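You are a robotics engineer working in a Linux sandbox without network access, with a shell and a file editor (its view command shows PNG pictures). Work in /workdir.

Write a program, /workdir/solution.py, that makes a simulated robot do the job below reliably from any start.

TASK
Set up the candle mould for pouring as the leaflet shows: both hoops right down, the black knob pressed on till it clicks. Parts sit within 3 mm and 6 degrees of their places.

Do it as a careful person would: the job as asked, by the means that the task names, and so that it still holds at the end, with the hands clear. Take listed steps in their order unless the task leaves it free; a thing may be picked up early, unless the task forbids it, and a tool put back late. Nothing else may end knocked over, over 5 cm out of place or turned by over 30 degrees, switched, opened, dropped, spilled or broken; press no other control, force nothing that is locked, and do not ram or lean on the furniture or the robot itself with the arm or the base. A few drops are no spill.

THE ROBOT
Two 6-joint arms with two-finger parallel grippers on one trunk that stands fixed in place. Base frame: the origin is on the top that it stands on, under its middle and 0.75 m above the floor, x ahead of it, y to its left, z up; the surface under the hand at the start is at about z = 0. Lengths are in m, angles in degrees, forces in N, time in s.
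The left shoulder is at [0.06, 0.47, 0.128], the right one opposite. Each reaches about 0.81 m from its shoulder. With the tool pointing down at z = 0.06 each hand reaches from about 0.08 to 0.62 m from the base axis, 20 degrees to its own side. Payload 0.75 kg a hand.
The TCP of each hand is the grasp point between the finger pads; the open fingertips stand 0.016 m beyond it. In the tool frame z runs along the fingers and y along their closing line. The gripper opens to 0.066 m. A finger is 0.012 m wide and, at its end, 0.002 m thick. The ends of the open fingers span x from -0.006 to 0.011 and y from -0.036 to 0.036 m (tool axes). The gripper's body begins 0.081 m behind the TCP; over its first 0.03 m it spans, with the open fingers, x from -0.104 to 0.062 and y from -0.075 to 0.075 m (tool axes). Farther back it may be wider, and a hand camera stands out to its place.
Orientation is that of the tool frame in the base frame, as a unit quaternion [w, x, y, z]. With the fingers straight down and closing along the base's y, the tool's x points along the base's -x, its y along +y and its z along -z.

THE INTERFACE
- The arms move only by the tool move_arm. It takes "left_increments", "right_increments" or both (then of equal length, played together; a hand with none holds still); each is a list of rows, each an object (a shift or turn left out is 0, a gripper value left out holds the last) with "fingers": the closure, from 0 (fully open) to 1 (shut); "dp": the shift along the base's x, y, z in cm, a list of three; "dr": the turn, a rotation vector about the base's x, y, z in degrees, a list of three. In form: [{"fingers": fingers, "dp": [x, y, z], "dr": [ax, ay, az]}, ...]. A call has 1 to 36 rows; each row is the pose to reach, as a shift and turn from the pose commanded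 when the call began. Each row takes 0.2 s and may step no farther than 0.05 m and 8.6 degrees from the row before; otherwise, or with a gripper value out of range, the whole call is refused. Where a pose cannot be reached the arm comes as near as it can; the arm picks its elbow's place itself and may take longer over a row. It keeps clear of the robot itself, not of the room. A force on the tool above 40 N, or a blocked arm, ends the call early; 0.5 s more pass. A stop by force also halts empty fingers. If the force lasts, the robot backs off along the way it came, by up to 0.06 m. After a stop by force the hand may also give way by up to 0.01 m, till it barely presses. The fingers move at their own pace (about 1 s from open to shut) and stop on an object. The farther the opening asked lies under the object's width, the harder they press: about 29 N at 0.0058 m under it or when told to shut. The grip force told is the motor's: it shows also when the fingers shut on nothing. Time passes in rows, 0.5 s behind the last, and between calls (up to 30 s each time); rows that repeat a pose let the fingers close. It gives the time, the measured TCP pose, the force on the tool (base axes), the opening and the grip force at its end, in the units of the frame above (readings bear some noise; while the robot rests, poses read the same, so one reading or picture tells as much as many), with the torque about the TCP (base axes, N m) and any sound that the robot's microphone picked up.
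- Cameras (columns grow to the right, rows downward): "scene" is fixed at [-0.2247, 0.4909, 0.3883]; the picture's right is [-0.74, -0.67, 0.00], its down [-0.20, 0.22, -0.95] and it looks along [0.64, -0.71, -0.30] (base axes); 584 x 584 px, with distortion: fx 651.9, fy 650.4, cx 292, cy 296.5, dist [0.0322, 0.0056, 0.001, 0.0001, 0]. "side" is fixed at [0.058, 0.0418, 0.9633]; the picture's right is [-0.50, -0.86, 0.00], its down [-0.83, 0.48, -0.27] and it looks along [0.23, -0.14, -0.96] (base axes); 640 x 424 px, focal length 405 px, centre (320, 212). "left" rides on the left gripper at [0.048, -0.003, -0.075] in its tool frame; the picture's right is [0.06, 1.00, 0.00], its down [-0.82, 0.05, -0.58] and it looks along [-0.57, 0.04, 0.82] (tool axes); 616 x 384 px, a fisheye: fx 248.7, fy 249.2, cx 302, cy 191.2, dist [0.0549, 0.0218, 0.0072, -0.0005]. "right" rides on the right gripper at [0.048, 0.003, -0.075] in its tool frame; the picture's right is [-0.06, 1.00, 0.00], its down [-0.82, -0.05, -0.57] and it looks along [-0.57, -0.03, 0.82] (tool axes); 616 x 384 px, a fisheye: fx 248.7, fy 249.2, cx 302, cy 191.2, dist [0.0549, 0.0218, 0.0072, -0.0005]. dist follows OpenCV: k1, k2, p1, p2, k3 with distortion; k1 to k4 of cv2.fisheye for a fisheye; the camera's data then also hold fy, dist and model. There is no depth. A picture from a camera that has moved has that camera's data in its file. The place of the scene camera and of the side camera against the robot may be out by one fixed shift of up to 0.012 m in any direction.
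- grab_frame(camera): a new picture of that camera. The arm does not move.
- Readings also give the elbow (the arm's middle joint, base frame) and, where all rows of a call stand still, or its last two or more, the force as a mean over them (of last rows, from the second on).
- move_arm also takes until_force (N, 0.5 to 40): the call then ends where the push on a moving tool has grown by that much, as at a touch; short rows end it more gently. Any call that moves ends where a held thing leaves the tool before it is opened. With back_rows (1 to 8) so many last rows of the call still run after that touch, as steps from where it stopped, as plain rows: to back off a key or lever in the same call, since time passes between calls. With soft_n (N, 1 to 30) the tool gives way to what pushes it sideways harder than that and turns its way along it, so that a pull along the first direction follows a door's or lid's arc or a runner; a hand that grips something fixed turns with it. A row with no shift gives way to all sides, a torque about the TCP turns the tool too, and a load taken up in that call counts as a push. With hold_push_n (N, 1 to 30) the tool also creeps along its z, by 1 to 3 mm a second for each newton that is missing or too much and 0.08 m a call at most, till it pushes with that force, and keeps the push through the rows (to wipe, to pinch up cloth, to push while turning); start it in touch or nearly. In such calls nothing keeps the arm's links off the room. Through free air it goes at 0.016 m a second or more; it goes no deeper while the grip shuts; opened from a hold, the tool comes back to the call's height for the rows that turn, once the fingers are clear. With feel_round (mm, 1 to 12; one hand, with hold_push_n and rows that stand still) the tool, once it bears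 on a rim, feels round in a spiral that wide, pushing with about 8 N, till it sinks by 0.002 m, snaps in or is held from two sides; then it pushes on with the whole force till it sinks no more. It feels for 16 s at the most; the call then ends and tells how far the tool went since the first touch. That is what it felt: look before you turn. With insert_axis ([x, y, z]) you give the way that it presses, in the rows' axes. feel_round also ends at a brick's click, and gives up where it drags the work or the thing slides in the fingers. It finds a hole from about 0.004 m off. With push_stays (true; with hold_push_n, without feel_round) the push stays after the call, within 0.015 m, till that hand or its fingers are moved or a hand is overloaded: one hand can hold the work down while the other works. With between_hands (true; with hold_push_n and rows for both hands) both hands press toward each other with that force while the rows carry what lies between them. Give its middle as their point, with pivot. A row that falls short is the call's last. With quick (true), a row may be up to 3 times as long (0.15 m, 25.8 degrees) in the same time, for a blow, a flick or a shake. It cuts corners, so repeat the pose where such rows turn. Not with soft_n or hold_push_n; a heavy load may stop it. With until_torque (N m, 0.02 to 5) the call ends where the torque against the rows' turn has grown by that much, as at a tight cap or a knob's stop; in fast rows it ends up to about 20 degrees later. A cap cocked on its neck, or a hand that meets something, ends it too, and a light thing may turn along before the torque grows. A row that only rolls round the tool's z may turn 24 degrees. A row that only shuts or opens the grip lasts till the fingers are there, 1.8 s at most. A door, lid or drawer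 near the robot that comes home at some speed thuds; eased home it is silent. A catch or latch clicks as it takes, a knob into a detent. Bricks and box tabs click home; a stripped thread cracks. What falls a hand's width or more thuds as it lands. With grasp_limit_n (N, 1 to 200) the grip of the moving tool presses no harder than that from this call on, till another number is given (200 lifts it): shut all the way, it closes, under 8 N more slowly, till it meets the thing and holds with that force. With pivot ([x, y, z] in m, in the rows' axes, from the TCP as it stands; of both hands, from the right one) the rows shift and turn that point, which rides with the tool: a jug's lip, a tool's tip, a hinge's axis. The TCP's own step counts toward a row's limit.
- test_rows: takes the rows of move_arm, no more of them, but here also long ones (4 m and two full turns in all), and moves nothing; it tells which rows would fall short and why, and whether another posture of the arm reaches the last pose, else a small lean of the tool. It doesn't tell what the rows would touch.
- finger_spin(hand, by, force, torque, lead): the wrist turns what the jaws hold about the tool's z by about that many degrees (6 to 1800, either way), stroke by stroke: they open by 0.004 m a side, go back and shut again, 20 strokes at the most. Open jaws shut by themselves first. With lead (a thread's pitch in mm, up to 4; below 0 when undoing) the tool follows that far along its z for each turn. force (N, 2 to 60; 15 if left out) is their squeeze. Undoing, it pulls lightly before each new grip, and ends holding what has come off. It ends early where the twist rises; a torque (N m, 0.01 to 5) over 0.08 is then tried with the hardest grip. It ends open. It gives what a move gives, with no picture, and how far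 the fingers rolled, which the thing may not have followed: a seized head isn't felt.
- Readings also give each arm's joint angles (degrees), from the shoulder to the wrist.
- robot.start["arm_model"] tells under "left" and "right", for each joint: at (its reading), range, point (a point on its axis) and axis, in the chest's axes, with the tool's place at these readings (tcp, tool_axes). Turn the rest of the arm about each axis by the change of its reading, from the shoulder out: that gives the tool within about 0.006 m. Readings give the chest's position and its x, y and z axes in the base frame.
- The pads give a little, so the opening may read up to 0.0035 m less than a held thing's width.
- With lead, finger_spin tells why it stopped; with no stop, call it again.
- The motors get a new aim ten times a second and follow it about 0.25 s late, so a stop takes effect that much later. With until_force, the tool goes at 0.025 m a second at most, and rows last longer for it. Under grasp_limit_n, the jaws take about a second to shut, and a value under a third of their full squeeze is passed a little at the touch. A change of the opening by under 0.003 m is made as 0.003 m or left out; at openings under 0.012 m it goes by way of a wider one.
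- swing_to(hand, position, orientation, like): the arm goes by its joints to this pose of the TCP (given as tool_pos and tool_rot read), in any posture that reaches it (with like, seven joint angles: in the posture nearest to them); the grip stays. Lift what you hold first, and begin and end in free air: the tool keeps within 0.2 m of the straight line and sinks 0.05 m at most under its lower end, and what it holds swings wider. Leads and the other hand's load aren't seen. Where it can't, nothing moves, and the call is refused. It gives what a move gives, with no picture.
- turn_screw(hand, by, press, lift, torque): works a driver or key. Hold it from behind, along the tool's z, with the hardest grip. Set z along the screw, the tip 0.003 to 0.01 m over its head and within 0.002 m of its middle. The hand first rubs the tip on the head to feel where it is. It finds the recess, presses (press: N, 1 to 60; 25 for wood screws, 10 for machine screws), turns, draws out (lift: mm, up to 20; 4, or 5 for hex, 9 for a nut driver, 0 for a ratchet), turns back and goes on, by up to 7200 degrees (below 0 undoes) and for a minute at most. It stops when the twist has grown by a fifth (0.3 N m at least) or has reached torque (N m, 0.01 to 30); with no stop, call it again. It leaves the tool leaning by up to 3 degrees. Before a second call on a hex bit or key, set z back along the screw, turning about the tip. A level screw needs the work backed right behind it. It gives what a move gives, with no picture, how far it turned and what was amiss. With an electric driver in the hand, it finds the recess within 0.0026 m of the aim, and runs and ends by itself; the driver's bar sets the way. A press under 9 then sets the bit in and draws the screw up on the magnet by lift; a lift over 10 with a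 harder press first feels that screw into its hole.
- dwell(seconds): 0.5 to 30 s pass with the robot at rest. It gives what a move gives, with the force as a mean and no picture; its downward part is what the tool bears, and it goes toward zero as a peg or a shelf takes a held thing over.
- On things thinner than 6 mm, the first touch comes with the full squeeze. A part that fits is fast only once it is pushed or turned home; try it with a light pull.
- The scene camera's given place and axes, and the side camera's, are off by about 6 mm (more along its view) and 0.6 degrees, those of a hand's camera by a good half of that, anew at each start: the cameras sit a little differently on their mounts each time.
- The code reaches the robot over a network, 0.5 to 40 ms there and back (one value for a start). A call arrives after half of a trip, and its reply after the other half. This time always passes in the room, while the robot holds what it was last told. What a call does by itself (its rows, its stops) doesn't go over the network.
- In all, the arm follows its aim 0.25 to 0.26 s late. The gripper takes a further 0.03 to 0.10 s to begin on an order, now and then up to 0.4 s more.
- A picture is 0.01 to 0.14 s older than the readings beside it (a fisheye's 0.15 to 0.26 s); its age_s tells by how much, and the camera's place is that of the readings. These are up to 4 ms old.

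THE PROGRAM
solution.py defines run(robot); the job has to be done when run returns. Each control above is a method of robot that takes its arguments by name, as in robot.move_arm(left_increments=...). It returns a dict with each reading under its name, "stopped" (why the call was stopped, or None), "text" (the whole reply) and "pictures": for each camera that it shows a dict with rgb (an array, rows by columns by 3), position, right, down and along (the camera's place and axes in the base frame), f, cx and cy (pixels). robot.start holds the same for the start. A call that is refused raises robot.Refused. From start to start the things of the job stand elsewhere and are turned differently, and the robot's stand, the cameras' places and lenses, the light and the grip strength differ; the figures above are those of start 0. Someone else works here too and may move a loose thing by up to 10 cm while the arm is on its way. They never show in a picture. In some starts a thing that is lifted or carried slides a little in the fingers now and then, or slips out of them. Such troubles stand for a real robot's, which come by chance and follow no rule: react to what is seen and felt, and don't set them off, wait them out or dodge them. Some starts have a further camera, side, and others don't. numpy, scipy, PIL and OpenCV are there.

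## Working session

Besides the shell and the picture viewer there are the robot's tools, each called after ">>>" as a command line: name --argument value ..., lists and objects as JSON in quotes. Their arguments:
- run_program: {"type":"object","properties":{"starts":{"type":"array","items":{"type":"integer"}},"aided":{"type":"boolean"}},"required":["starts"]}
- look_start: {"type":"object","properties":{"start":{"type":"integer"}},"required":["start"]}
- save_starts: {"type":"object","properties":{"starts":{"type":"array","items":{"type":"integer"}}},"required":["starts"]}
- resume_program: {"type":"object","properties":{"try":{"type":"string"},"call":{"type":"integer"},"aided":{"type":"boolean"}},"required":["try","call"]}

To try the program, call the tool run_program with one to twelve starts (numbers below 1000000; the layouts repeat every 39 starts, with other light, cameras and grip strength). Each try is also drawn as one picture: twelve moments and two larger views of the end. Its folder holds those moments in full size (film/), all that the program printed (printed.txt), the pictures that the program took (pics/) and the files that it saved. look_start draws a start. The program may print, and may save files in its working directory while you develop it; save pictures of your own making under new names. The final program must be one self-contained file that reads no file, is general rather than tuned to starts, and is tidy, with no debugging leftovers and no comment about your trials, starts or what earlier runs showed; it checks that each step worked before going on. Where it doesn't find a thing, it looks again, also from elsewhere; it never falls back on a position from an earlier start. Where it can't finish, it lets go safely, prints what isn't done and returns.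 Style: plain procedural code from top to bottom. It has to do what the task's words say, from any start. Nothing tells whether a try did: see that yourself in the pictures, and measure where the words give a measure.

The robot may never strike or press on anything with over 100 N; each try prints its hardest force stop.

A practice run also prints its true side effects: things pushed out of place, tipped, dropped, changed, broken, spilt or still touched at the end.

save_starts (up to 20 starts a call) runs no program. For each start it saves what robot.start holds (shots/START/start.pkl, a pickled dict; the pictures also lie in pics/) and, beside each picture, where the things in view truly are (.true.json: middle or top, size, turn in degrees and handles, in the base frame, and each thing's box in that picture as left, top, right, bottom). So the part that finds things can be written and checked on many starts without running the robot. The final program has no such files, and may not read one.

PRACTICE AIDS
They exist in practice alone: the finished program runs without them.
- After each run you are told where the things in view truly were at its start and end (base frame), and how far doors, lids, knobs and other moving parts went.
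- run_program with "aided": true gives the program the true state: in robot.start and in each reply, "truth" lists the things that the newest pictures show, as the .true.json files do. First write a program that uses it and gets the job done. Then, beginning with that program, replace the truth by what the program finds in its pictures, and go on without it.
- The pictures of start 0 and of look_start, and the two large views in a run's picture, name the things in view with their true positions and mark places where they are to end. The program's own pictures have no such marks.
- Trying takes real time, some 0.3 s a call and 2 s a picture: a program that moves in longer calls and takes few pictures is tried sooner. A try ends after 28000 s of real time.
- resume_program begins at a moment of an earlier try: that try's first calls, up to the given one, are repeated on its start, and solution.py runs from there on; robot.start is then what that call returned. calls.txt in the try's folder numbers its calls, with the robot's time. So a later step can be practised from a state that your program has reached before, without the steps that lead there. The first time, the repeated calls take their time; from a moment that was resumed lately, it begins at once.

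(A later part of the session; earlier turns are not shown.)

>>> run_program --starts '[702,705,708,712,716,719,724,726,729,734,737,740]'

```text
start 702: the program ran to its end; ended at 643 s after 265 calls; force stops 0; side effects: none; picture: runs/060_start702/film.png
truly, at the start (base frame, m): wick pin middle [0.486, -0.127, 0.087], turned 5.0 degrees; mould half middle [0.293, 0.003, 0.059], turned -43.0 degrees; mould half middle [0.254, 0.129, 0.059], turned -46.0 degrees; large hoop middle [0.222, -0.214, 0.017], turned 58.0 degrees; small hoop middle [0.319, -0.229, 0.017], turned 72.0 degrees; pouring collar middle [0.499, -0.246, 0.023], turned 115.0 degrees; centring bar middle [0.448, -0.342, 0.016], turned -111.0 degrees; wick knob middle [0.396, 0.182, 0.02], turned 13.0 degrees; mould base middle [0.365, -0.115, 0.022], turned -90.0 degrees; mould kit board middle [0.385, -0.115, 0.011], turned -90.0 degrees; mould leaflet middle [0.669, -0.105, 0.133], turned -91.0 degrees
truly, at the end (base frame, m): wick pin middle [0.365, -0.115, 0.093], turned 22.0 degrees; mould half middle [0.365, -0.103, 0.075], turned 89.0 degrees; mould half middle [0.365, -0.126, 0.075], turned -90.0 degrees; large hoop middle [0.365, -0.115, 0.043], turned 60.0 degrees; small hoop middle [0.365, -0.115, 0.095], turned 160.0 degrees; pouring collar middle [0.365, -0.115, 0.127], turned 160.0 degrees; centring bar middle [0.365, -0.115, 0.148], turned -90.0 degrees; wick knob middle [0.365, -0.115, 0.168], turned -35.0 degrees; tea towel middle [0.421, 0.5, 0.003], its own corners [[0.536, 0.667, 0.001], [0.531, 0.665, 0.003], [0.532, 0.659, 0.004], [0.532, 0.654, 0.006]], 26% lying open
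knob: it isn't where it was
The mould is set up.

start 705: the program ran to its end; ended at 559 s after 230 calls; force stops 0; side effects: none; picture: runs/060_start705/film.png
truly, at the start (base frame, m): wick pin middle [0.435, -0.157, 0.087], turned 83.0 degrees; mould half middle [0.179, -0.029, 0.059], turned -88.0 degrees; mould half middle [0.178, 0.077, 0.059], turned 162.0 degrees; large hoop middle [0.175, -0.257, 0.017], turned 175.0 degrees; small hoop middle [0.232, -0.402, 0.017], turned 128.0 degrees; pouring collar middle [0.475, -0.074, 0.023], turned -166.0 degrees; centring bar middle [0.373, -0.43, 0.016], turned 30.0 degrees; wick knob middle [0.353, 0.123, 0.02], turned -122.0 degrees; mould base middle [0.315, -0.115, 0.022], turned -90.0 degrees; mould kit board middle [0.335, -0.115, 0.011], turned -90.0 degrees; mould leaflet middle [0.62, -0.115, 0.133], turned -90.0 degrees; ball finial middle [0.41, -0.16, 0.672], turned -90.0 degrees
truly, at the end (base frame, m): wick pin middle [0.315, -0.116, 0.093], turned 100.0 degrees; mould half middle [0.315, -0.127, 0.075], turned -91.0 degrees; mould half middle [0.316, -0.103, 0.075], turned 89.0 degrees; large hoop middle [0.315, -0.115, 0.043], turned 178.0 degrees; small hoop middle [0.316, -0.115, 0.095], turned 176.0 degrees; pouring collar middle [0.315, -0.115, 0.127], turned -166.0 degrees; centring bar middle [0.314, -0.117, 0.148], turned 89.0 degrees; wick knob middle [0.314, -0.116, 0.168], turned -167.0 degrees; tea towel middle [0.371, 0.5, 0.003], its own corners [[0.486, 0.667, 0.001], [0.481, 0.665, 0.003], [0.482, 0.659, 0.004], [0.482, 0.654, 0.006]], 26% lying open
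small hoop: it isn't where it was
The mould is set up.

start 708: the program ran to its end; ended at 664 s after 280 calls; force stops 0; side effects: none; picture: runs/060_start708/film.png
truly, at the start (base frame, m): wick pin middle [0.521, 0.016, 0.087], turned 25.0 degrees; mould half middle [0.318, 0.17, 0.059], turned 142.0 degrees; mould half middle [0.233, 0.002, 0.059], turned -101.0 degrees; large hoop middle [0.237, -0.302, 0.017], turned 91.0 degrees; small hoop middle [0.314, -0.362, 0.017], turned 179.0 degrees; pouring collar middle [0.51, -0.229, 0.023], turned -155.0 degrees; centring bar middle [0.408, -0.423, 0.016], turned 145.0 degrees; wick knob middle [0.413, 0.146, 0.02], turned -54.0 degrees; mould base middle [0.365, -0.115, 0.022], turned -90.0 degrees; mould kit board middle [0.385, -0.115, 0.011], turned -90.0 degrees; mould leaflet middle [0.67, -0.115, 0.133], turned -90.0 degrees
truly, at the end (base frame, m): wick pin middle [0.365, -0.116, 0.093], turned 42.0 degrees; mould half middle [0.365, -0.104, 0.075], turned 90.0 degrees; mould half middle [0.365, -0.127, 0.075], turned -89.0 degrees; large hoop middle [0.365, -0.115, 0.043], turned 141.0 degrees; small hoop middle [0.366, -0.115, 0.095], turned -151.0 degrees; pouring collar middle [0.365, -0.115, 0.127], turned -110.0 degrees; centring bar middle [0.365, -0.116, 0.148], turned -90.0 degrees; wick knob middle [0.364, -0.116, 0.168], turned -100.0 degrees; tea towel middle [0.422, 0.5, 0.003], its own corners [[0.536, 0.667, 0.001], [0.531, 0.665, 0.003], [0.532, 0.658, 0.004], [0.532, 0.654, 0.006]], 26% lying open
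large hoop: it isn't where it was
The mould is set up.

start 712: the program ran to its end; ended at 653 s after 277 calls; force stops 0; side effects: none; picture: runs/060_start712/film.png
truly, at the start (base frame, m): wick pin middle [0.36, 0.107, 0.087], turned 40.0 degrees; mould half middle [0.267, 0.096, 0.059], turned 179.0 degrees; mould half middle [0.26, -0.17, 0.059], turned -138.0 degrees; large hoop middle [0.247, -0.251, 0.017], turned -62.0 degrees; small hoop middle [0.319, -0.396, 0.017], turned -42.0 degrees; pouring collar middle [0.504, -0.294, 0.023], turned -173.0 degrees; centring bar middle [0.487, -0.407, 0.016], turned -19.0 degrees; wick knob middle [0.429, 0.167, 0.02], turned 12.0 degrees; tea towel middle [0.421, 0.5, 0.003], its own corners [[0.536, 0.667, 0.001], [0.531, 0.665, 0.003], [0.532, 0.659, 0.004], [0.532, 0.654, 0.006]], 26% lying open; mould base middle [0.365, -0.115, 0.022], turned -90.0 degrees; mould kit board middle [0.385, -0.115, 0.011], turned -90.0 degrees
truly, at the end (base frame, m): wick pin middle [0.364, -0.116, 0.093], turned 27.0 degrees; mould half middle [0.365, -0.104, 0.075], turned 90.0 degrees; mould half middle [0.365, -0.127, 0.075], turned -90.0 degrees; large hoop middle [0.366, -0.116, 0.043], turned -66.0 degrees; small hoop middle [0.365, -0.115, 0.095], turned -11.0 degrees; pouring collar middle [0.365, -0.115, 0.127], turned -127.0 degrees; centring bar middle [0.364, -0.116, 0.148], turned 91.0 degrees; wick knob middle [0.364, -0.116, 0.168], turned -21.0 degrees; tea towel middle [0.421, 0.5, 0.003], its own corners [[0.536, 0.667, 0.001], [0.531, 0.665, 0.003], [0.532, 0.659, 0.004], [0.532, 0.654, 0.006]], 26% lying open
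bar: the right arm was stopped: stopped in row 5 (right hand): the held thing left the tool; the commanded pose is now the measured one
The mould is set up.

start 716: the program ran to its end; ended at 641 s after 259 calls; force stops 0; side effects: none; picture: runs/060_start716/film.png
truly, at the start (base frame, m): wick pin middle [0.307, 0.041, 0.02], turned -119.0 degrees; mould half middle [0.277, 0.103, 0.059], turned -87.0 degrees; mould half middle [0.248, -0.105, 0.059], turned 140.0 degrees; large hoop middle [0.232, -0.221, 0.017], turned 19.0 degrees; small hoop middle [0.321, -0.289, 0.017], turned -96.0 degrees; pouring collar middle [0.522, -0.224, 0.023], turned 72.0 degrees; centring bar middle [0.429, -0.433, 0.016], turned -26.0 degrees; wick knob middle [0.413, 0.201, 0.02], turned 62.0 degrees; mould base middle [0.365, -0.115, 0.022], turned -90.0 degrees; mould kit board middle [0.385, -0.115, 0.011], turned -90.0 degrees; mould leaflet middle [0.67, -0.115, 0.133], turned -90.0 degrees
truly, at the end (base frame, m): wick pin middle [0.365, -0.115, 0.093], turned -43.0 degrees; mould half middle [0.365, -0.103, 0.075], turned 90.0 degrees; mould half middle [0.365, -0.127, 0.075], turned -89.0 degrees; large hoop middle [0.365, -0.115, 0.043], turned 19.0 degrees; small hoop middle [0.365, -0.115, 0.095], turned -80.0 degrees; pouring collar middle [0.365, -0.115, 0.127], turned 31.0 degrees; centring bar middle [0.365, -0.115, 0.148], turned 89.0 degrees; wick knob middle [0.365, -0.115, 0.168], turned 17.0 degrees; tea towel middle [0.421, 0.5, 0.003], its own corners [[0.536, 0.667, 0.001], [0.531, 0.665, 0.003], [0.532, 0.659, 0.004], [0.532, 0.654, 0.006]], 26% lying open
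The mould is set up.

start 719: the program ran to its end; ended at 604 s after 248 calls; force stops 0; side effects: none; picture: runs/060_start719/film.png
truly, at the start (base frame, m): wick pin middle [0.52, -0.075, 0.087], turned 177.0 degrees; mould half middle [0.234, -0.077, 0.059], turned 139.0 degrees; mould half middle [0.328, 0.068, 0.059], turned -25.0 degrees; large hoop middle [0.241, -0.265, 0.017], turned 150.0 degrees; small hoop middle [0.282, -0.456, 0.017], turned 163.0 degrees; pouring collar middle [0.499, -0.216, 0.023], turned 163.0 degrees; centring bar middle [0.491, -0.45, 0.016], turned 28.0 degrees; wick knob middle [0.477, 0.068, 0.02], turned -4.0 degrees; tea towel middle [0.422, 0.4, 0.003], its own corners [[0.536, 0.567, 0.001], [0.531, 0.565, 0.003], [0.532, 0.558, 0.004], [0.532, 0.554, 0.006]], 26% lying open; mould base middle [0.365, -0.215, 0.022], turned -90.0 degrees; mould kit board middle [0.385, -0.215, 0.011], turned -90.0 degrees; mould leaflet middle [0.67, -0.215, 0.133], turned -90.0 degrees
truly, at the end (base frame, m): wick pin middle [0.365, -0.215, 0.093], turned 175.0 degrees; mould half middle [0.366, -0.203, 0.075], turned 89.0 degrees; mould half middle [0.365, -0.227, 0.075], turned -90.0 degrees; large hoop middle [0.365, -0.215, 0.043], turned 89.0 degrees; small hoop middle [0.366, -0.215, 0.095], turned -148.0 degrees; pouring collar middle [0.366, -0.215, 0.127], turned -163.0 degrees; centring bar middle [0.365, -0.216, 0.148], turned 89.0 degrees; wick knob middle [0.365, -0.215, 0.168], turned -65.0 degrees; tea towel middle [0.422, 0.4, 0.003], its own corners [[0.536, 0.567, 0.001], [0.531, 0.565, 0.003], [0.532, 0.558, 0.004], [0.532, 0.554, 0.006]], 26% lying open; mould base middle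 [0.365, -0.215, 0.022], turned -90.0 degrees; mould kit board middle [0.385, -0.215, 0.011], turned -90.0 degrees
The mould is set up.

start 724: the program ran to its end; ended at 615 s after 254 calls; force stops 0; side effects: none; picture: runs/060_start724/film.png
truly, at the start (base frame, m): wick pin middle [0.544, 0.018, 0.051], turned -93.0 degrees; mould half middle [0.263, -0.045, 0.059], turned 28.0 degrees; mould half middle [0.243, 0.042, 0.059], turned 73.0 degrees; large hoop middle [0.243, -0.197, 0.017], turned 145.0 degrees; small hoop middle [0.273, -0.314, 0.017], turned -19.0 degrees; pouring collar middle [0.486, -0.113, 0.023], turned -61.0 degrees; centring bar middle [0.457, -0.415, 0.016], turned -83.0 degrees; wick knob middle [0.361, 0.168, 0.02], turned -149.0 degrees; mould base middle [0.365, -0.115, 0.022], turned -90.0 degrees; mould kit board middle [0.385, -0.115, 0.011], turned -90.0 degrees; mould leaflet middle [0.67, -0.115, 0.133], turned -90.0 degrees
truly, at the end (base frame, m): wick pin middle [0.365, -0.115, 0.093], turned -11.0 degrees; mould half middle [0.365, -0.127, 0.075], turned -89.0 degrees; mould half middle [0.365, -0.103, 0.075], turned 91.0 degrees; large hoop middle [0.365, -0.114, 0.043], turned 117.0 degrees; small hoop middle [0.365, -0.115, 0.095], turned 0.0 degrees; pouring collar middle [0.365, -0.115, 0.127], turned -31.0 degrees; centring bar middle [0.364, -0.115, 0.148], turned -91.0 degrees; wick knob middle [0.365, -0.115, 0.168], turned -164.0 degrees; tea towel middle [0.422, 0.5, 0.003], its own corners [[0.536, 0.667, 0.001], [0.531, 0.665, 0.003], [0.532, 0.658, 0.004], [0.532, 0.654, 0.006]], 26% lying open
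The mould is set up.

start 726: the program ran to its end; ended at 627 s after 253 calls; force stops 0; side effects: none; picture: runs/060_start726/film.png
truly, at the start (base frame, m): wick pin middle [0.433, 0.088, 0.087], turned 95.0 degrees; mould half middle [0.272, -0.063, 0.059], turned -3.0 degrees; mould half middle [0.281, 0.12, 0.059], turned -177.0 degrees; large hoop middle [0.238, -0.16, 0.017], turned 8.0 degrees; small hoop middle [0.259, -0.346, 0.017], turned 59.0 degrees; pouring collar middle [0.517, 0.045, 0.023], turned -9.0 degrees; centring bar middle [0.445, -0.432, 0.016], turned 135.0 degrees; wick knob middle [0.437, 0.156, 0.02], turned -86.0 degrees; mould base middle [0.365, -0.115, 0.022], turned -90.0 degrees; mould kit board middle [0.385, -0.115, 0.011], turned -90.0 degrees; mould leaflet middle [0.67, -0.115, 0.133], turned -90.0 degrees
truly, at the end (base frame, m): wick pin middle [0.365, -0.115, 0.093], turned 85.0 degrees; mould half middle [0.366, -0.103, 0.075], turned 91.0 degrees; mould half middle [0.366, -0.126, 0.075], turned -89.0 degrees; large hoop middle [0.366, -0.115, 0.043], turned -34.0 degrees; small hoop middle [0.366, -0.115, 0.095], turned 77.0 degrees; pouring collar middle [0.366, -0.115, 0.127], turned -9.0 degrees; centring bar middle [0.366, -0.114, 0.148], turned -92.0 degrees; wick knob middle [0.365, -0.115, 0.168], turned -101.0 degrees; tea towel middle [0.421, 0.5, 0.003], its own corners [[0.536, 0.667, 0.001], [0.531, 0.665, 0.003], [0.532, 0.659, 0.004], [0.532, 0.654, 0.006]], 26% lying open
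The mould is set up.

start 729: the program ran to its end; ended at 600 s after 244 calls; force stops 0; side effects: none; picture: runs/060_start729/film.png
truly, at the start (base frame, m): wick pin middle [0.522, -0.185, 0.087], turned -170.0 degrees; mould half middle [0.272, -0.021, 0.059], turned -126.0 degrees; mould half middle [0.307, 0.054, 0.059], turned -76.0 degrees; large hoop middle [0.257, -0.201, 0.017], turned -30.0 degrees; small hoop middle [0.238, -0.366, 0.017], turned -143.0 degrees; pouring collar middle [0.485, -0.062, 0.023], turned -151.0 degrees; centring bar middle [0.363, -0.423, 0.016], turned 119.0 degrees; wick knob middle [0.479, 0.134, 0.02], turned -63.0 degrees; tea towel middle [0.422, 0.5, 0.003], its own corners [[0.536, 0.667, 0.001], [0.531, 0.665, 0.003], [0.532, 0.658, 0.004], [0.532, 0.654, 0.006]], 26% lying open; mould base middle [0.365, -0.115, 0.022], turned -90.0 degrees; mould kit board middle [0.385, -0.115, 0.011], turned -90.0 degrees
truly, at the end (base frame, m): wick pin middle [0.365, -0.115, 0.093], turned -155.0 degrees; mould half middle [0.366, -0.126, 0.075], turned -90.0 degrees; mould half middle [0.365, -0.103, 0.075], turned 90.0 degrees; large hoop middle [0.365, -0.115, 0.043], turned 31.0 degrees; small hoop middle [0.366, -0.114, 0.095], turned -127.0 degrees; pouring collar middle [0.366, -0.115, 0.127], turned -136.0 degrees; centring bar middle [0.365, -0.115, 0.148], turned -90.0 degrees; wick knob middle [0.365, -0.115, 0.168], turned -109.0 degrees; tea towel middle [0.422, 0.5, 0.003], its own corners [[0.536, 0.667, 0.001], [0.531, 0.665, 0.003], [0.532, 0.658, 0.004], [0.532, 0.654, 0.006]], 26% lying open; mould base middle [0.365, -0.115, 0.022], turned -90.0 degrees
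The mould is set up.

start 734: the program ran to its end; ended at 629 s after 247 calls; force stops 0; side effects: none; picture: runs/060_start734/film.png
truly, at the start (base frame, m): wick pin middle [0.459, -0.108, 0.02], turned 29.0 degrees; mould half middle [0.235, -0.066, 0.059], turned 27.0 degrees; mould half middle [0.335, 0.204, 0.059], turned -103.0 degrees; large hoop middle [0.234, -0.18, 0.017], turned 104.0 degrees; small hoop middle [0.258, -0.266, 0.017], turned 33.0 degrees; pouring collar middle [0.44, -0.228, 0.023], turned -114.0 degrees; centring bar middle [0.46, -0.373, 0.016], turned -39.0 degrees; wick knob middle [0.484, 0.139, 0.02], turned 156.0 degrees; mould base middle [0.365, -0.115, 0.022], turned -90.0 degrees; mould kit board middle [0.385, -0.115, 0.011], turned -90.0 degrees; mould leaflet middle [0.67, -0.115, 0.133], turned -90.0 degrees
truly, at the end (base frame, m): wick pin middle [0.365, -0.115, 0.093], turned 160.0 degrees; mould half middle [0.365, -0.103, 0.075], turned 90.0 degrees; mould half middle [0.365, -0.126, 0.075], turned -90.0 degrees; large hoop middle [0.365, -0.114, 0.043], turned 55.0 degrees; small hoop middle [0.365, -0.115, 0.095], turned 34.0 degrees; pouring collar middle [0.365, -0.114, 0.127], turned -128.0 degrees; centring bar middle [0.365, -0.114, 0.148], turned 89.0 degrees; wick knob middle [0.365, -0.115, 0.168], turned 111.0 degrees; tea towel middle [0.422, 0.5, 0.003], its own corners [[0.536, 0.667, 0.001], [0.531, 0.665, 0.003], [0.532, 0.658, 0.004], [0.532, 0.654, 0.006]], 26% lying open
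The mould is set up.

start 737: the program ran to its end; ended at 626 s after 264 calls; force stops 0; side effects: none; picture: runs/060_start737/film.png
truly, at the start (base frame, m): wick pin middle [0.485, -0.016, 0.087], turned 8.0 degrees; mould half middle [0.328, 0.062, 0.059], turned -93.0 degrees; mould half middle [0.256, -0.072, 0.059], turned 92.0 degrees; large hoop middle [0.307, -0.303, 0.017], turned -112.0 degrees; small hoop middle [0.302, -0.424, 0.017], turned -27.0 degrees; pouring collar middle [0.484, -0.106, 0.023], turned 50.0 degrees; centring bar middle [0.467, -0.392, 0.016], turned -125.0 degrees; wick knob middle [0.387, 0.122, 0.02], turned -81.0 degrees; tea towel middle [0.421, 0.5, 0.003], its own corners [[0.536, 0.667, 0.001], [0.531, 0.665, 0.003], [0.532, 0.659, 0.004], [0.532, 0.654, 0.006]], 26% lying open; mould base middle [0.365, -0.115, 0.022], turned -90.0 degrees; mould kit board middle [0.385, -0.115, 0.011], turned -90.0 degrees
truly, at the end (base frame, m): wick pin middle [0.366, -0.115, 0.093], turned 4.0 degrees; mould half middle [0.366, -0.126, 0.075], turned -89.0 degrees; mould half middle [0.365, -0.103, 0.075], turned 90.0 degrees; large hoop middle [0.366, -0.115, 0.043], turned -98.0 degrees; small hoop middle [0.365, -0.115, 0.095], turned 21.0 degrees; pouring collar middle [0.366, -0.114, 0.127], turned 6.0 degrees; centring bar middle [0.365, -0.115, 0.148], turned -90.0 degrees; wick knob middle [0.366, -0.115, 0.168], turned -111.0 degrees; tea towel middle [0.421, 0.5, 0.003], its own corners [[0.536, 0.667, 0.001], [0.531, 0.665, 0.003], [0.532, 0.659, 0.004], [0.532, 0.654, 0.006]], 26% lying open
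The mould is set up.

start 740: the program ran to its end; ended at 632 s after 254 calls; force stops 0; side effects: none; picture: runs/060_start740/film.png
truly, at the start (base frame, m): wick pin middle [0.437, 0.104, 0.087], turned 81.0 degrees; mould half middle [0.233, 0.118, 0.059], turned -156.0 degrees; mould half middle [0.233, 0.049, 0.059], turned -140.0 degrees; large hoop middle [0.279, -0.243, 0.017], turned -168.0 degrees; small hoop middle [0.262, -0.326, 0.017], turned 117.0 degrees; pouring collar middle [0.438, -0.265, 0.023], turned -128.0 degrees; centring bar middle [0.384, -0.366, 0.02], turned 50.0 degrees; wick knob middle [0.465, 0.209, 0.02], turned -80.0 degrees; tea towel middle [0.422, 0.5, 0.003], its own corners [[0.536, 0.667, 0.001], [0.531, 0.665, 0.003], [0.532, 0.658, 0.004], [0.532, 0.654, 0.006]], 26% lying open; mould base middle [0.365, -0.115, 0.022], turned -90.0 degrees; mould kit board middle [0.385, -0.115, 0.011], turned -90.0 degrees; mould leaflet middle [0.668, -0.125, 0.133], turned -90.0 degrees
truly, at the end (base frame, m): wick pin middle [0.365, -0.115, 0.093], turned 169.0 degrees; mould half middle [0.365, -0.103, 0.075], turned 91.0 degrees; mould half middle [0.366, -0.127, 0.075], turned -89.0 degrees; large hoop middle [0.365, -0.115, 0.043], turned -180.0 degrees; small hoop middle [0.366, -0.115, 0.095], turned 135.0 degrees; pouring collar middle [0.365, -0.116, 0.127], turned -113.0 degrees; centring bar middle [0.365, -0.115, 0.148], turned 89.0 degrees; wick knob middle [0.365, -0.115, 0.168], turned -155.0 degrees; tea towel middle [0.422, 0.5, 0.003], its own corners [[0.536, 0.667, 0.001], [0.531, 0.665, 0.003], [0.532, 0.658, 0.004], [0.532, 0.654, 0.006]], 26% lying open
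knob: it has swung in the fingers
The mould is set up.
```

View /workdir/runs/060_start712/film.png

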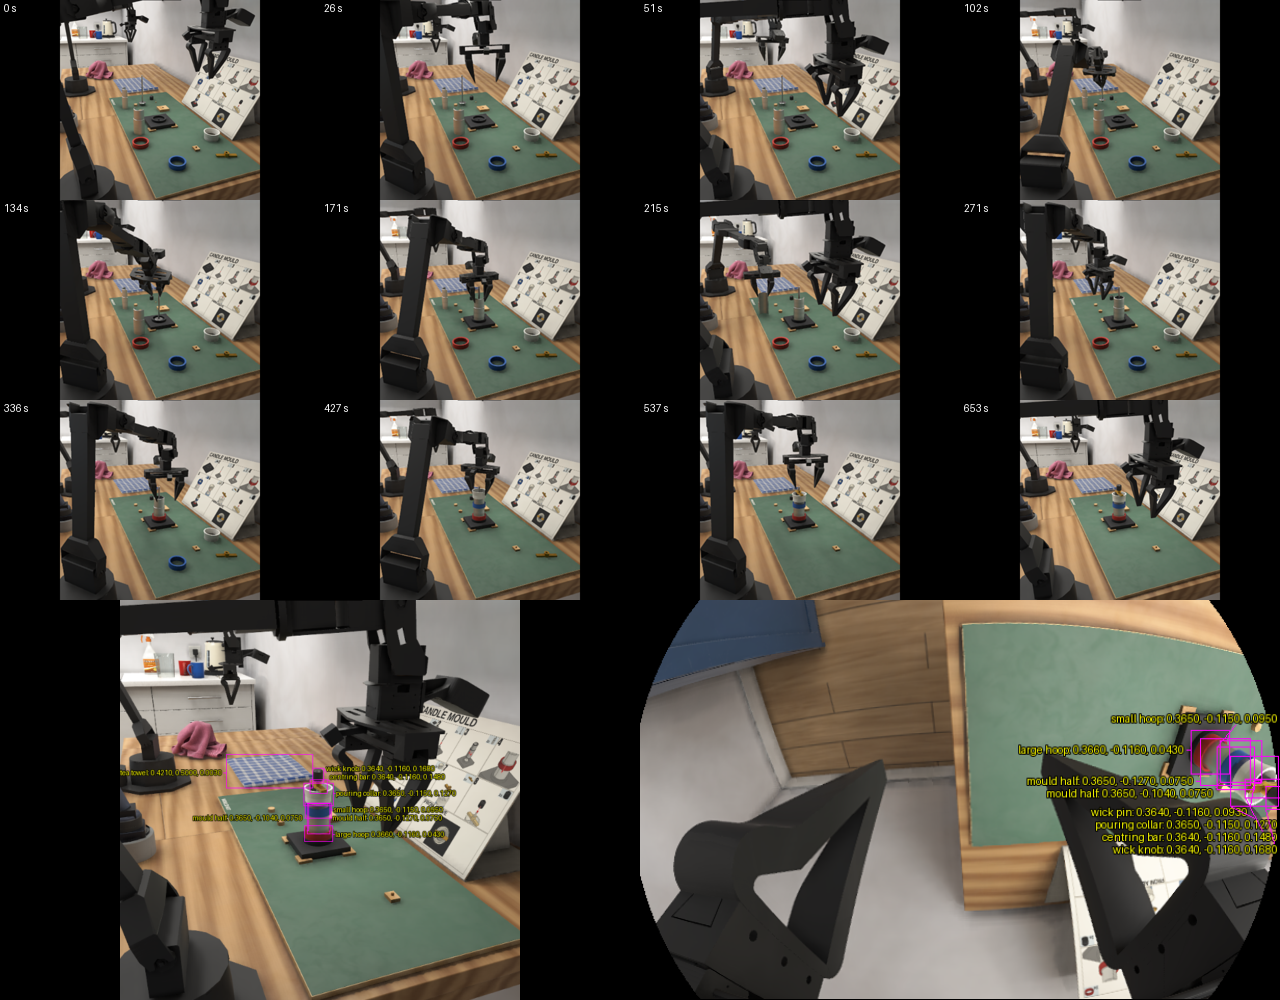

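```bash
cd /workdir; sed -n 560,1000p solution.py
```

```text
TRUNK_GAP = 0.08

ARM = {hand: {} for hand in HANDS}
SCENE = {}
PARTS = {}
LAST_SEEN = {}


def chain(q):
    """The tool's pose seen from the shoulder, with each joint's axis and a point on it."""
    waist = rz(q[0])
    upper = waist @ ry(q[1])
    fore = upper @ ry(q[2] - np.pi / 2)
    rolled = fore @ rx(q[3])
    hand = rolled @ ry(q[4]) @ rx(q[5])
    elbow = upper @ UPPER_ARM
    wrist = elbow + FOREARM * fore[:, 0]
    return dict(p=wrist + WRIST_TO_TCP * hand[:, 0], R=hand @ WRIST_TO_TOOL,
                axes=np.array([UP, waist[:, 1], waist[:, 1], fore[:, 0], rolled[:, 1], hand[:, 0]]),
                points=np.array([0 * UP, 0 * UP, elbow, wrist, wrist, wrist]))


def jacobian(links, point):
    """How the joints turn (first three rows) and shift a point that rides with the tool."""
    return np.c_[links["axes"], np.cross(links["axes"], point - links["points"])].T


def joints_for(p, R):
    """The joint angles for a tool pose seen from the shoulder; None where it is out of reach."""
    wrist = p - WRIST_TO_TCP * R[:, 2]
    d, upper = norm(wrist), norm(UPPER_ARM)
    if not 0.05 < d < upper + FOREARM:
        return None
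    rise = np.arctan2(wrist[2], norm(wrist[:2])) + np.arccos((upper ** 2 + d * d - FOREARM ** 2) / (2 * upper * d))
    bend = np.arccos((upper ** 2 + FOREARM ** 2 - d * d) / (2 * upper * FOREARM))
    waist = np.arctan2(wrist[1], wrist[0])
    shoulder = np.pi / 2 - rise - np.arctan2(UPPER_ARM[0], UPPER_ARM[2])
    elbow = 1.5 * np.pi - shoulder - rise - bend
    M = (rz(waist) @ ry(shoulder + elbow - np.pi / 2)).T @ R @ WRIST_TO_TOOL.T
    return np.array([waist, shoulder, elbow, np.arctan2(M[1, 0], -M[2, 0]),
                     np.arccos(np.clip(M[0, 0], -1, 1)), np.arctan2(M[0, 1], M[0, 2])])


def upright(yaw, tilt=0.0):
    """Fingers down and the camera looking along yaw; tilt swings the fingers that way too."""
    return rz(yaw) @ ry(-tilt) @ np.diag([-1.0, 1.0, -1.0])


def sag(q):
    """How far gravity draws each joint from its aim."""
    links = chain(q)
    elbow, wrist = links["points"][2:4]
    masses = [(elbow / 2, 0.8, 2), ((elbow + wrist) / 2, 0.75, 3), (wrist + 0.09 * links["R"][:, 2], 0.9, 6)]
    torque = sum(-9.81 * mass * jacobian(links, centre)[5] * (np.arange(6) < n) for centre, mass, n in masses)
    return 0.153 * DEG * torque


def heed(reply):
    """Take up a reply's readings; the joint angles are sharpened with the tool's pose."""
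    for hand in HANDS:
        w, x, y, z = reply[hand + "_tool_rot"]
        p, R = reply[hand + "_tool_pos"] - SHOULDER[hand], Rotation.from_quat([x, y, z, w]).as_matrix()
        q = np.delete(reply[hand + "_joint angles"], 2) * DEG * JOINT_SIGN[hand]
        links = chain(q)
        weight = 1 / np.repeat([6e-4, 5e-5, 8e-4], [3, 3, 6])
        A = np.vstack([jacobian(links, links["p"]), np.eye(6)]) * weight[:, None]
        b = np.r_[rotvec(R @ links["R"].T), p - links["p"], np.zeros(6)] * weight
        ARM[hand].update(q=q + np.linalg.lstsq(A, b, rcond=None)[0], opening=reply[hand + "_opening"])
    SCENE["heard"] += reply["text"].partition("heard:")[2].split("\n")[0]
    return reply


def wake(robot):
    """Set up each arm as the readings have it, before anything is known of the board."""
    PARTS.clear()
    LAST_SEEN.clear()
    SCENE.update(board=body(BOARD), base=body(BASE), heard="")
    heed(robot.start)
    for hand in HANDS:
        arm, picture, model = ARM[hand], robot.start["pictures"][hand], robot.start["arm_model"][hand]
        tool = dict(p=np.array(robot.start[hand + "_tool_pos"]), R=np.array(model["tool_axes"]).T)
        mount = relative(tool, dict(p=picture["position"], R=picture_axes(picture)))
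        arm.update(mount=dict(p=mount["p"], R=turn(rotvec(mount["R"]))), holds=None, shots=[], lens=lens_of(picture),
                   errors=no_errors(hand), aim=chain(arm["q"] - 0.8 * sag(arm["q"])), bias=np.zeros(6),
                   friction=np.array([0.27, 0.2, 0.25, 0.08, 0.1, 0.33]) * DEG, balked=[])
        cam = pose_camera(dict(arm["lens"], hand=hand, q=arm["q"], opening=arm["opening"]), arm["errors"])
        arm["gains"] = white_balance(cam, picture["rgb"])


def lens_of(picture):
    return dict(focal=np.array([picture["f"], picture["fy"]]), centre=np.array([picture["cx"], picture["cy"]]),
                dist=picture["dist"], size=np.array(picture["rgb"].shape[1::-1]))


def picture_axes(picture):
    return np.array([picture["right"], picture["down"], picture["along"]], float).T


def no_errors(hand):
    """An arm's errors are six joint offsets, its shoulder's place, and its camera's turn and shift on the mount."""
    return np.r_[np.zeros(6), SHOULDER[hand], np.zeros(6)]


def tool_at(errors, q):
    links = chain(q + errors[:6])
    return dict(p=links["p"] + errors[6:9], R=links["R"])


def tool_of(hand):
    return tool_at(ARM[hand]["errors"], ARM[hand]["q"])


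def camera_at(arm, errors, q):
    mount = dict(p=arm["mount"]["p"] + errors[12:], R=turn(errors[9:12]) @ arm["mount"]["R"])
    return carried(tool_at(errors, q), mount)


def camera_jacobian(arm, q):
    errors = arm["errors"]
    links, J = chain(q + errors[:6]), np.zeros((6, 15))
    J[:, :6] = jacobian(links, camera_at(arm, errors, q)["p"] - errors[6:9])
    J[3:, 6:9] = np.eye(3)
    J[:, 9:] = np.kron(np.eye(2), links["R"])
    return J


def pose_camera(cam, errors):
    """Set the picture's pose, and that of the fingers in it, by the arm's errors."""
    cam.update(camera_at(ARM[cam["hand"]], errors, cam["q"]))
    cam["tool"] = tool_at(errors, cam["q"])
    cam["fingers"] = [relative(cam, f) for f in finger_bodies(cam["tool"], cam["opening"])]
    return cam


def photograph(robot, hand):
    arm, picture = ARM[hand], robot.grab_frame(camera=hand)["pictures"][hand]
    img = blur(picture["rgb"] * arm["gains"], 0.6)
    cam = dict(lens_of(picture), hand=hand, q=arm["q"], opening=arm["opening"], img=img, green=greenness(img))
    return pose_camera(cam, arm["errors"])


def calibrate(arm):
    """Fit the arm's errors to its pictures of the board; those taken near its present pose count most."""
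    here = chain(arm["shots"][-1]["q"])
    for _ in range(3):
        H = arm["prior_info"].copy()
        g = H @ (arm["prior"] - arm["errors"])
        for shot in arm["shots"]:
            there, cam = chain(shot["q"]), camera_at(arm, arm["errors"], shot["q"])
            far = min(3, norm(there["p"] - here["p"]) / 0.05 + norm(rotvec(there["R"] @ here["R"].T)))
            info = np.linalg.inv(shot["cov"] + spread(0.04, 0.2) * (1 + far) ** 2)
            miss = np.r_[rotvec(shot["R"] @ cam["R"].T), shot["p"] - cam["p"]]
            if len(arm["shots"]) > 3 and shot is not arm["shots"][-1]:
                info /= 1 + miss @ info @ miss / 25
            J = camera_jacobian(arm, shot["q"])
            H += J.T @ info @ J
            g += J.T @ info @ miss
        arm["errors"] = arm["errors"] + np.linalg.solve(H, g)
    arm["cov"] = np.linalg.inv(H)


def things(cam=None, without=None):
    """The loose parts as last seen; a held one rides with the tool of the picture, if it is that hand's."""
    out = [part for name, part in PARTS.items() if name != without]
    for hand, arm in ARM.items():
        if arm["holds"] and arm["holds"]["name"] != without:
            out.append(carried(cam["tool"] if cam and cam["hand"] == hand else tool_of(hand), arm["holds"]))
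    return out


def register(cam, guess=None):
    """Match the board in a picture and learn the arm's errors from it.  True if it matched."""
    arm = ARM[cam["hand"]]
    pose_camera(cam, arm["errors"])
    J = camera_jacobian(arm, cam["q"])
    cov = 9 * J @ arm["cov"] @ J.T + spread(0.3, 1.5)
    doubt = np.sqrt(np.trace(cov[:3, :3])) / DEG
    board = start = body(BOARD + BASE)
    if doubt > 6:
        start = best_turn(cam, board, cam["p"]) if guess is None else best_turn(cam, body(BOARD + BASE, guess), guess)
    stages = (COARSE if doubt > 2 else NEAR if doubt > 1 else []) + FINE
    found = refine([cam], start, things(cam), cov, stages, local(start, cam["p"]), start)
    if found["fit"] < 0.45 and doubt <= 2:
        doubt = 3
        found = refine([cam], board, things(cam), spread(doubt, 15), WIDE + COARSE + NEAR + FINE, cam["p"])
    if found["fit"] < 0.45 or found["support"] < (120 if doubt > 2 else 30):
        return False
    arm["shots"].append(dict(relative(found, dict(p=cam["p"], R=cam["R"])), q=cam["q"], cov=found["cov"]))
    calibrate(arm)
    pose_camera(cam, arm["errors"])
    return True


def look(robot, hand):
    cam = photograph(robot, hand)
    register(cam)
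    return cam


# ---------------------------------------------------------------- moving

def meets_trunk(hand, p, R):
    """Whether the forearm comes too near the trunk's post for a tool pose seen from the shoulder."""
    wrist, post = (p - WRIST_TO_TCP * R[:, 2])[:2], -SHOULDER[hand][:2]
    return norm(post - wrist * np.clip(post @ wrist / (wrist @ wrist), 0, 1)) < TRUNK_GAP


def joints_to(hand, pose):
    """The joint readings at which the tool truly has this pose; None where it can't."""
    errors = ARM[hand]["errors"]
    p = pose["p"] - errors[6:9]
    q = joints_for(p, pose["R"])
    if q is None or q[2] < LOWEST[2] or meets_trunk(hand, p, pose["R"]):
        return None
    q = wrap(q - errors[:6])
    return q if (q >= LOWEST).all() and (q <= HIGHEST).all() else None


def joint_path(hand, q0, q1, step):
    """Rows from one posture to another, the TCP on a straight line, gentle at both ends."""
    errors = ARM[hand]["errors"][:6]
    a, b = chain(q0 + errors), chain(q1 + errors)
    swing = max(np.abs(q1 - q0).max(), norm(rotvec(b["R"] @ a["R"].T)))
    n = int(np.ceil(1.3 * max(norm(b["p"] - a["p"]) / step, swing / (5 * DEG)) + 0.5))
    path = []
    for t in np.arange(1, n + 1) / n:
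        t = 0.5 * t + 0.25 * (1 - np.cos(np.pi * t))
        between = q0 + t * (q1 - q0) + errors
        q = joints_for(a["p"] + t * (b["p"] - a["p"]), chain(between)["R"])
        path.append((between if q is None else between + wrap(q - between)) - errors)
    return path


def send(robot, hand, aims, fingers=None):
    """Play joint aims as rows, with rows put in between where a step would be too long."""
    arm, poses = ARM[hand], []
    for q in aims:
        last, new = poses[-1] if poses else arm["aim"], chain(q)
        swing = rotvec(new["R"] @ last["R"].T)
        n = int(max(norm(new["p"] - last["p"]) / 0.048, norm(swing) / (8.3 * DEG))) + 1
        poses += [dict(p=last["p"] + t * (new["p"] - last["p"]), R=turn(t * swing) @ last["R"])
                  for t in np.arange(1, n + 1) / n]
    for i in range(0, len(poses), 36):
        rows = [dict(dp=(100 * (pose["p"] - arm["aim"]["p"])).tolist(),
                     dr=(rotvec(pose["R"] @ arm["aim"]["R"].T) / DEG).tolist()) for pose in poses[i:i + 36]]
        if fingers is not None:
            rows = [dict(row, fingers=float(fingers)) for row in rows]
        try:
            reply = heed(robot.move_arm(**{hand + "_increments": rows}))
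        except robot.Refused as refusal:
            raise RuntimeError(f"a move was refused: {refusal}") from refusal
        arm["aim"] = poses[i:i + 36][-1]
        if "out of reach" in reply["text"]:
            reply = dict(reply, stopped="a row fell short")
        if reply["stopped"]:
            arm["aim"] = chain(arm["q"] - sag(arm["q"]) + arm["bias"])
            break
    return reply


def drive(robot, hand, path, fingers=None, free=True):
    """Follow joint postures, leading each joint by its sag and friction.  Free moves tune that lead."""
    arm = ARM[hand]
    postures, aims = [arm["q"]] + path, []
    for i, q in enumerate(path):
        way = np.clip((q - postures[max(0, i - 3)]) / (0.15 * DEG), -1, 1)
        droop = sag(q)
        neutral = q - droop + arm["bias"]
        aims.append(neutral + way * (arm["friction"] + 0.4 * np.abs(droop)))
    reply = send(robot, hand, aims + [aims[-1], aims[-1], neutral], fingers)
    miss = path[-1] - arm["q"]
    if free and not reply["stopped"]:
        miss = np.clip(miss, -0.5 * DEG, 0.5 * DEG) * (np.abs(way) == 1)
        arm["bias"] += 0.12 * miss
        arm["friction"] = np.maximum(0, arm["friction"] + 0.08 * miss * way)
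    if "out of reach" in reply["text"]:
        arm["balked"].append(path[-1])
    if reply["stopped"]:
        raise RuntimeError(f"the {hand} arm was stopped: {reply['stopped']}")
    return reply


def bend_elbow(robot, hand):
    """Bend a stretched arm.  Its elbow folds the right way only if the wrist has room to bend along with it."""
    arm, wrist_stop = ARM[hand], 124 * DEG
    for room in (0, 22 * DEG, 30 * DEG):
        if arm["q"][2] > 15 * DEG:
            return
        ready = arm["q"].copy()
        ready[4] = min(ready[4], wrist_stop - room)
        bent = ready + (24 * DEG - ready[2]) * np.array([0, -0.5, 1, 0, 1, 0])
        bent[4] = min(bent[4], wrist_stop)
        path = [*np.linspace(arm["q"], ready, 12 if room else 1), *np.linspace(ready, bent, 12), bent, bent]
        send(robot, hand, [q - sag(q) for q in path])


def go(robot, hand, poses, fingers=None, step=0.035, free=True):
    """Take the tool through true poses on straight lines."""
    bend_elbow(robot, hand)
    path = [ARM[hand]["q"]]
    for pose in poses:
        q = joints_to(hand, pose)
        if q is None:
            raise RuntimeError(f"the {hand} hand can't reach {pose['p'].round(3)}")
        path += joint_path(hand, path[-1], q, step)
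    return drive(robot, hand, path[1:], fingers, free)


def robot_pose(hand, x, y, z, yaw, tilt):
    """A tool pose given in the robot's own frame, with its angles in degrees."""
    return dict(p=np.array([x, y, z]) - SHOULDER[hand] + ARM[hand]["errors"][6:9], R=upright(yaw * DEG, tilt * DEG))


# ---------------------------------------------------------------- getting to know the board

SURVEY = {"right": [(0.30, -0.19, 0.26, 0, 0), (0.26, -0.13, 0.25, 15, -20), (0.38, -0.15, 0.27, -5, 14),
                    (0.38, -0.38, 0.25, 5, 14), (0.25, -0.33, 0.25, -10, -20), (0.33, -0.28, 0.25, 80, -10)],
          "left": [(0.31, 0.06, 0.25, -25, 0), (0.23, 0.04, 0.24, -10, -16), (0.25, 0.17, 0.24, 5, -20),
                   (0.38, 0.12, 0.25, 10, 14), (0.33, 0.16, 0.24, -85, -5)]}
SURVEY_SHIFTS = [(0, 0, 0, 0, 0), (0.03, 0, 0.01, 15, 6), (0.02, 0, 0, -15, 10)]
PARK = {"left": (0.30, 0.42, 0.25, -10, 0), "right": (0.30, -0.50, 0.25, 0, 0)}


def park(robot, hand):
    """Take a hand that is high over the board straight out to its side."""
    go(robot, hand, [robot_pose(hand, *PARK[hand])])


def survey_poses(hand, shift):
    poses = [robot_pose(hand, *np.add(pose, shift)) for pose in SURVEY[hand]]
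    return [pose for pose in poses if joints_to(hand, pose) is not None]


def survey(robot, hand, shift):
    cams = []
    for pose in survey_poses(hand, shift):
        go(robot, hand, [pose], fingers=0)
        cams.append(photograph(robot, hand))
    park(robot, hand)
    return cams


def learn_arm(hand, cams, base):
    """Calibrate an arm from its survey; base is the base's rough place in the robot's frame.  True if it worked."""
    arm = ARM[hand]
    mount, mount_cov = fit_mount(cams, arm["mount"])
    cov = np.diag(np.r_[np.array([3, 1.5, 1.5, 3, 2, 3]) * DEG, 0.02, 0.02, 0.003, np.zeros(6)] ** 2)
    cov[9:, 9:] = mount_cov + spread(0.05, 0.1)
    prior = np.r_[np.zeros(6), SHOULDER[hand] - np.r_[base, 0], mount]
    arm.update(prior=prior, prior_info=np.linalg.inv(cov), errors=prior, cov=cov, shots=[])
    spots = [spot_base(pose_camera(cam, prior)) for cam in cams]
    waiting = sorted(range(len(cams)), key=lambda i: -spots[i][1])
    for _ in range(2):
        for i in list(waiting):
            guess = np.r_[spots[i][0], 0] if not arm["shots"] and spots[i][1] > 1 else None
            if register(cams[i], guess):
                waiting.remove(i)
    for cam in cams:
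        pose_camera(cam, arm["errors"])
    return len(arm["shots"]) > 2


def get_bearings(robot):
    """Photograph the board with both hands and calibrate both arms on it.  If that fails, look from elsewhere."""
    for shift in SURVEY_SHIFTS:
        try:
            park(robot, "left")
            right, left = survey(robot, "right", shift), survey(robot, "left", shift)
        except RuntimeError as trouble:
            print(f"looking round: {trouble}")
            continue
        base = max((spot_base(cam) for cam in right), key=lambda spot: spot[1])[0]
        if learn_arm("right", right, base):
            if learn_arm("left", left, (SHOULDER["right"] - ARM["right"]["errors"][6:9])[:2]):
                return right + left
        for hand in HANDS:
            ARM[hand]["errors"] = no_errors(hand)
    raise LookupError("the board is nowhere to be seen")


# ---------------------------------------------------------------- finding the parts

KINDS = {"pin": "pin", "first half": "half", "second half": "half", "large hoop": "red", "small hoop": "blue",
         "collar": "collar", "bar": "bar", "knob": "knob"}
CELL = 1.5 * MM

# Round parts seen from above: inner and outer radius and height (mm).  And the leans at which a fallen part may lie.
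RINGS = dict(red=(23, 29, 12), blue=(21, 27, 12), collar=(21, 29, 24), knob=(0, 9, 13), pin=(5, 15, 15))
LEANS = dict(pin=[96, 80, 64], half=[90, -90], red=[90], blue=[90], collar=[84], bar=[], knob=[90])


def ramp(value, low, high):
    return np.clip((value - low) / (high - low), 0, 1).astype(np.float32)


def likeness(cam, kind):
    """How much each pixel looks like a part of this kind, with the mat as the standard of colour."""
    if "looks" not in cam:
        mat = cam["img"][cam["green"] > 0.9]
        img = cam["img"] * MAT_COLOUR / (np.median(mat, axis=0) if len(mat) > 500 else 110 * MAT_COLOUR)
        r, g, b = img.transpose(2, 0, 1) + 0.02
        light, tint = img.mean(2).astype(np.float32), np.ptp(img, axis=2) / (img.max(2) + 0.05)
        grey = ramp(tint, 0.3, 0.15)
        ridge = cv2.morphologyEx(b.astype(np.float32), cv2.MORPH_TOPHAT, np.ones((13, 13))) / (b + 0.1)
        cam["looks"] = dict(red=ramp(1 - np.maximum(g, b) / r, 0.3, 0.45),
                            blue=ramp(np.minimum(1 - r / b, 2 * (1 - g / b)), 0.2, 0.4),
                            collar=grey * ramp(light, 0.9, 1.4),
                            bar=ramp(1 - b / g, 0.3, 0.5) * ramp(g / r, 0.55, 0.68) * ramp(g / r, 1.05, 0.95),
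                            knob=ramp(light, 0.85, 0.6) * (1 - cam["green"]),
                            half=ramp(tint, 0.35, 0.2) * ramp(ridge, 0.05, 0.2),
                            pin=grey * (1 - cam["green"]) * ramp(light, 0.6, 0.9))
    return cam["looks"][kind]


def on_mat(spots, margin):
    low, high = np.array([MAT_X, MAT_Y]).T * MM
    return ((spots > low - margin) & (spots < high + margin)).all(-1)


def ground(spots):
    return MAT * on_mat(spots, 3 * MM)


def middle(part):
    return world(part, part["solids"][0]["mid"])


def stands(part):
    return part["R"][2, 2] > 0.9


def on_mould(part):
    return stands(part) and norm((part["p"] - SCENE["base"]["p"])[:2]) < 8 * MM


def resting(kind, lean):
    """A part that rests at the origin, its axis leaning toward x by so many degrees."""
    part = dict(body(SHAPES[kind], R=ry(lean * DEG)), kind=kind)
    return dict(part, p=-np.r_[middle(part)[:2], surface_points(part)[:, 2].min()])
```

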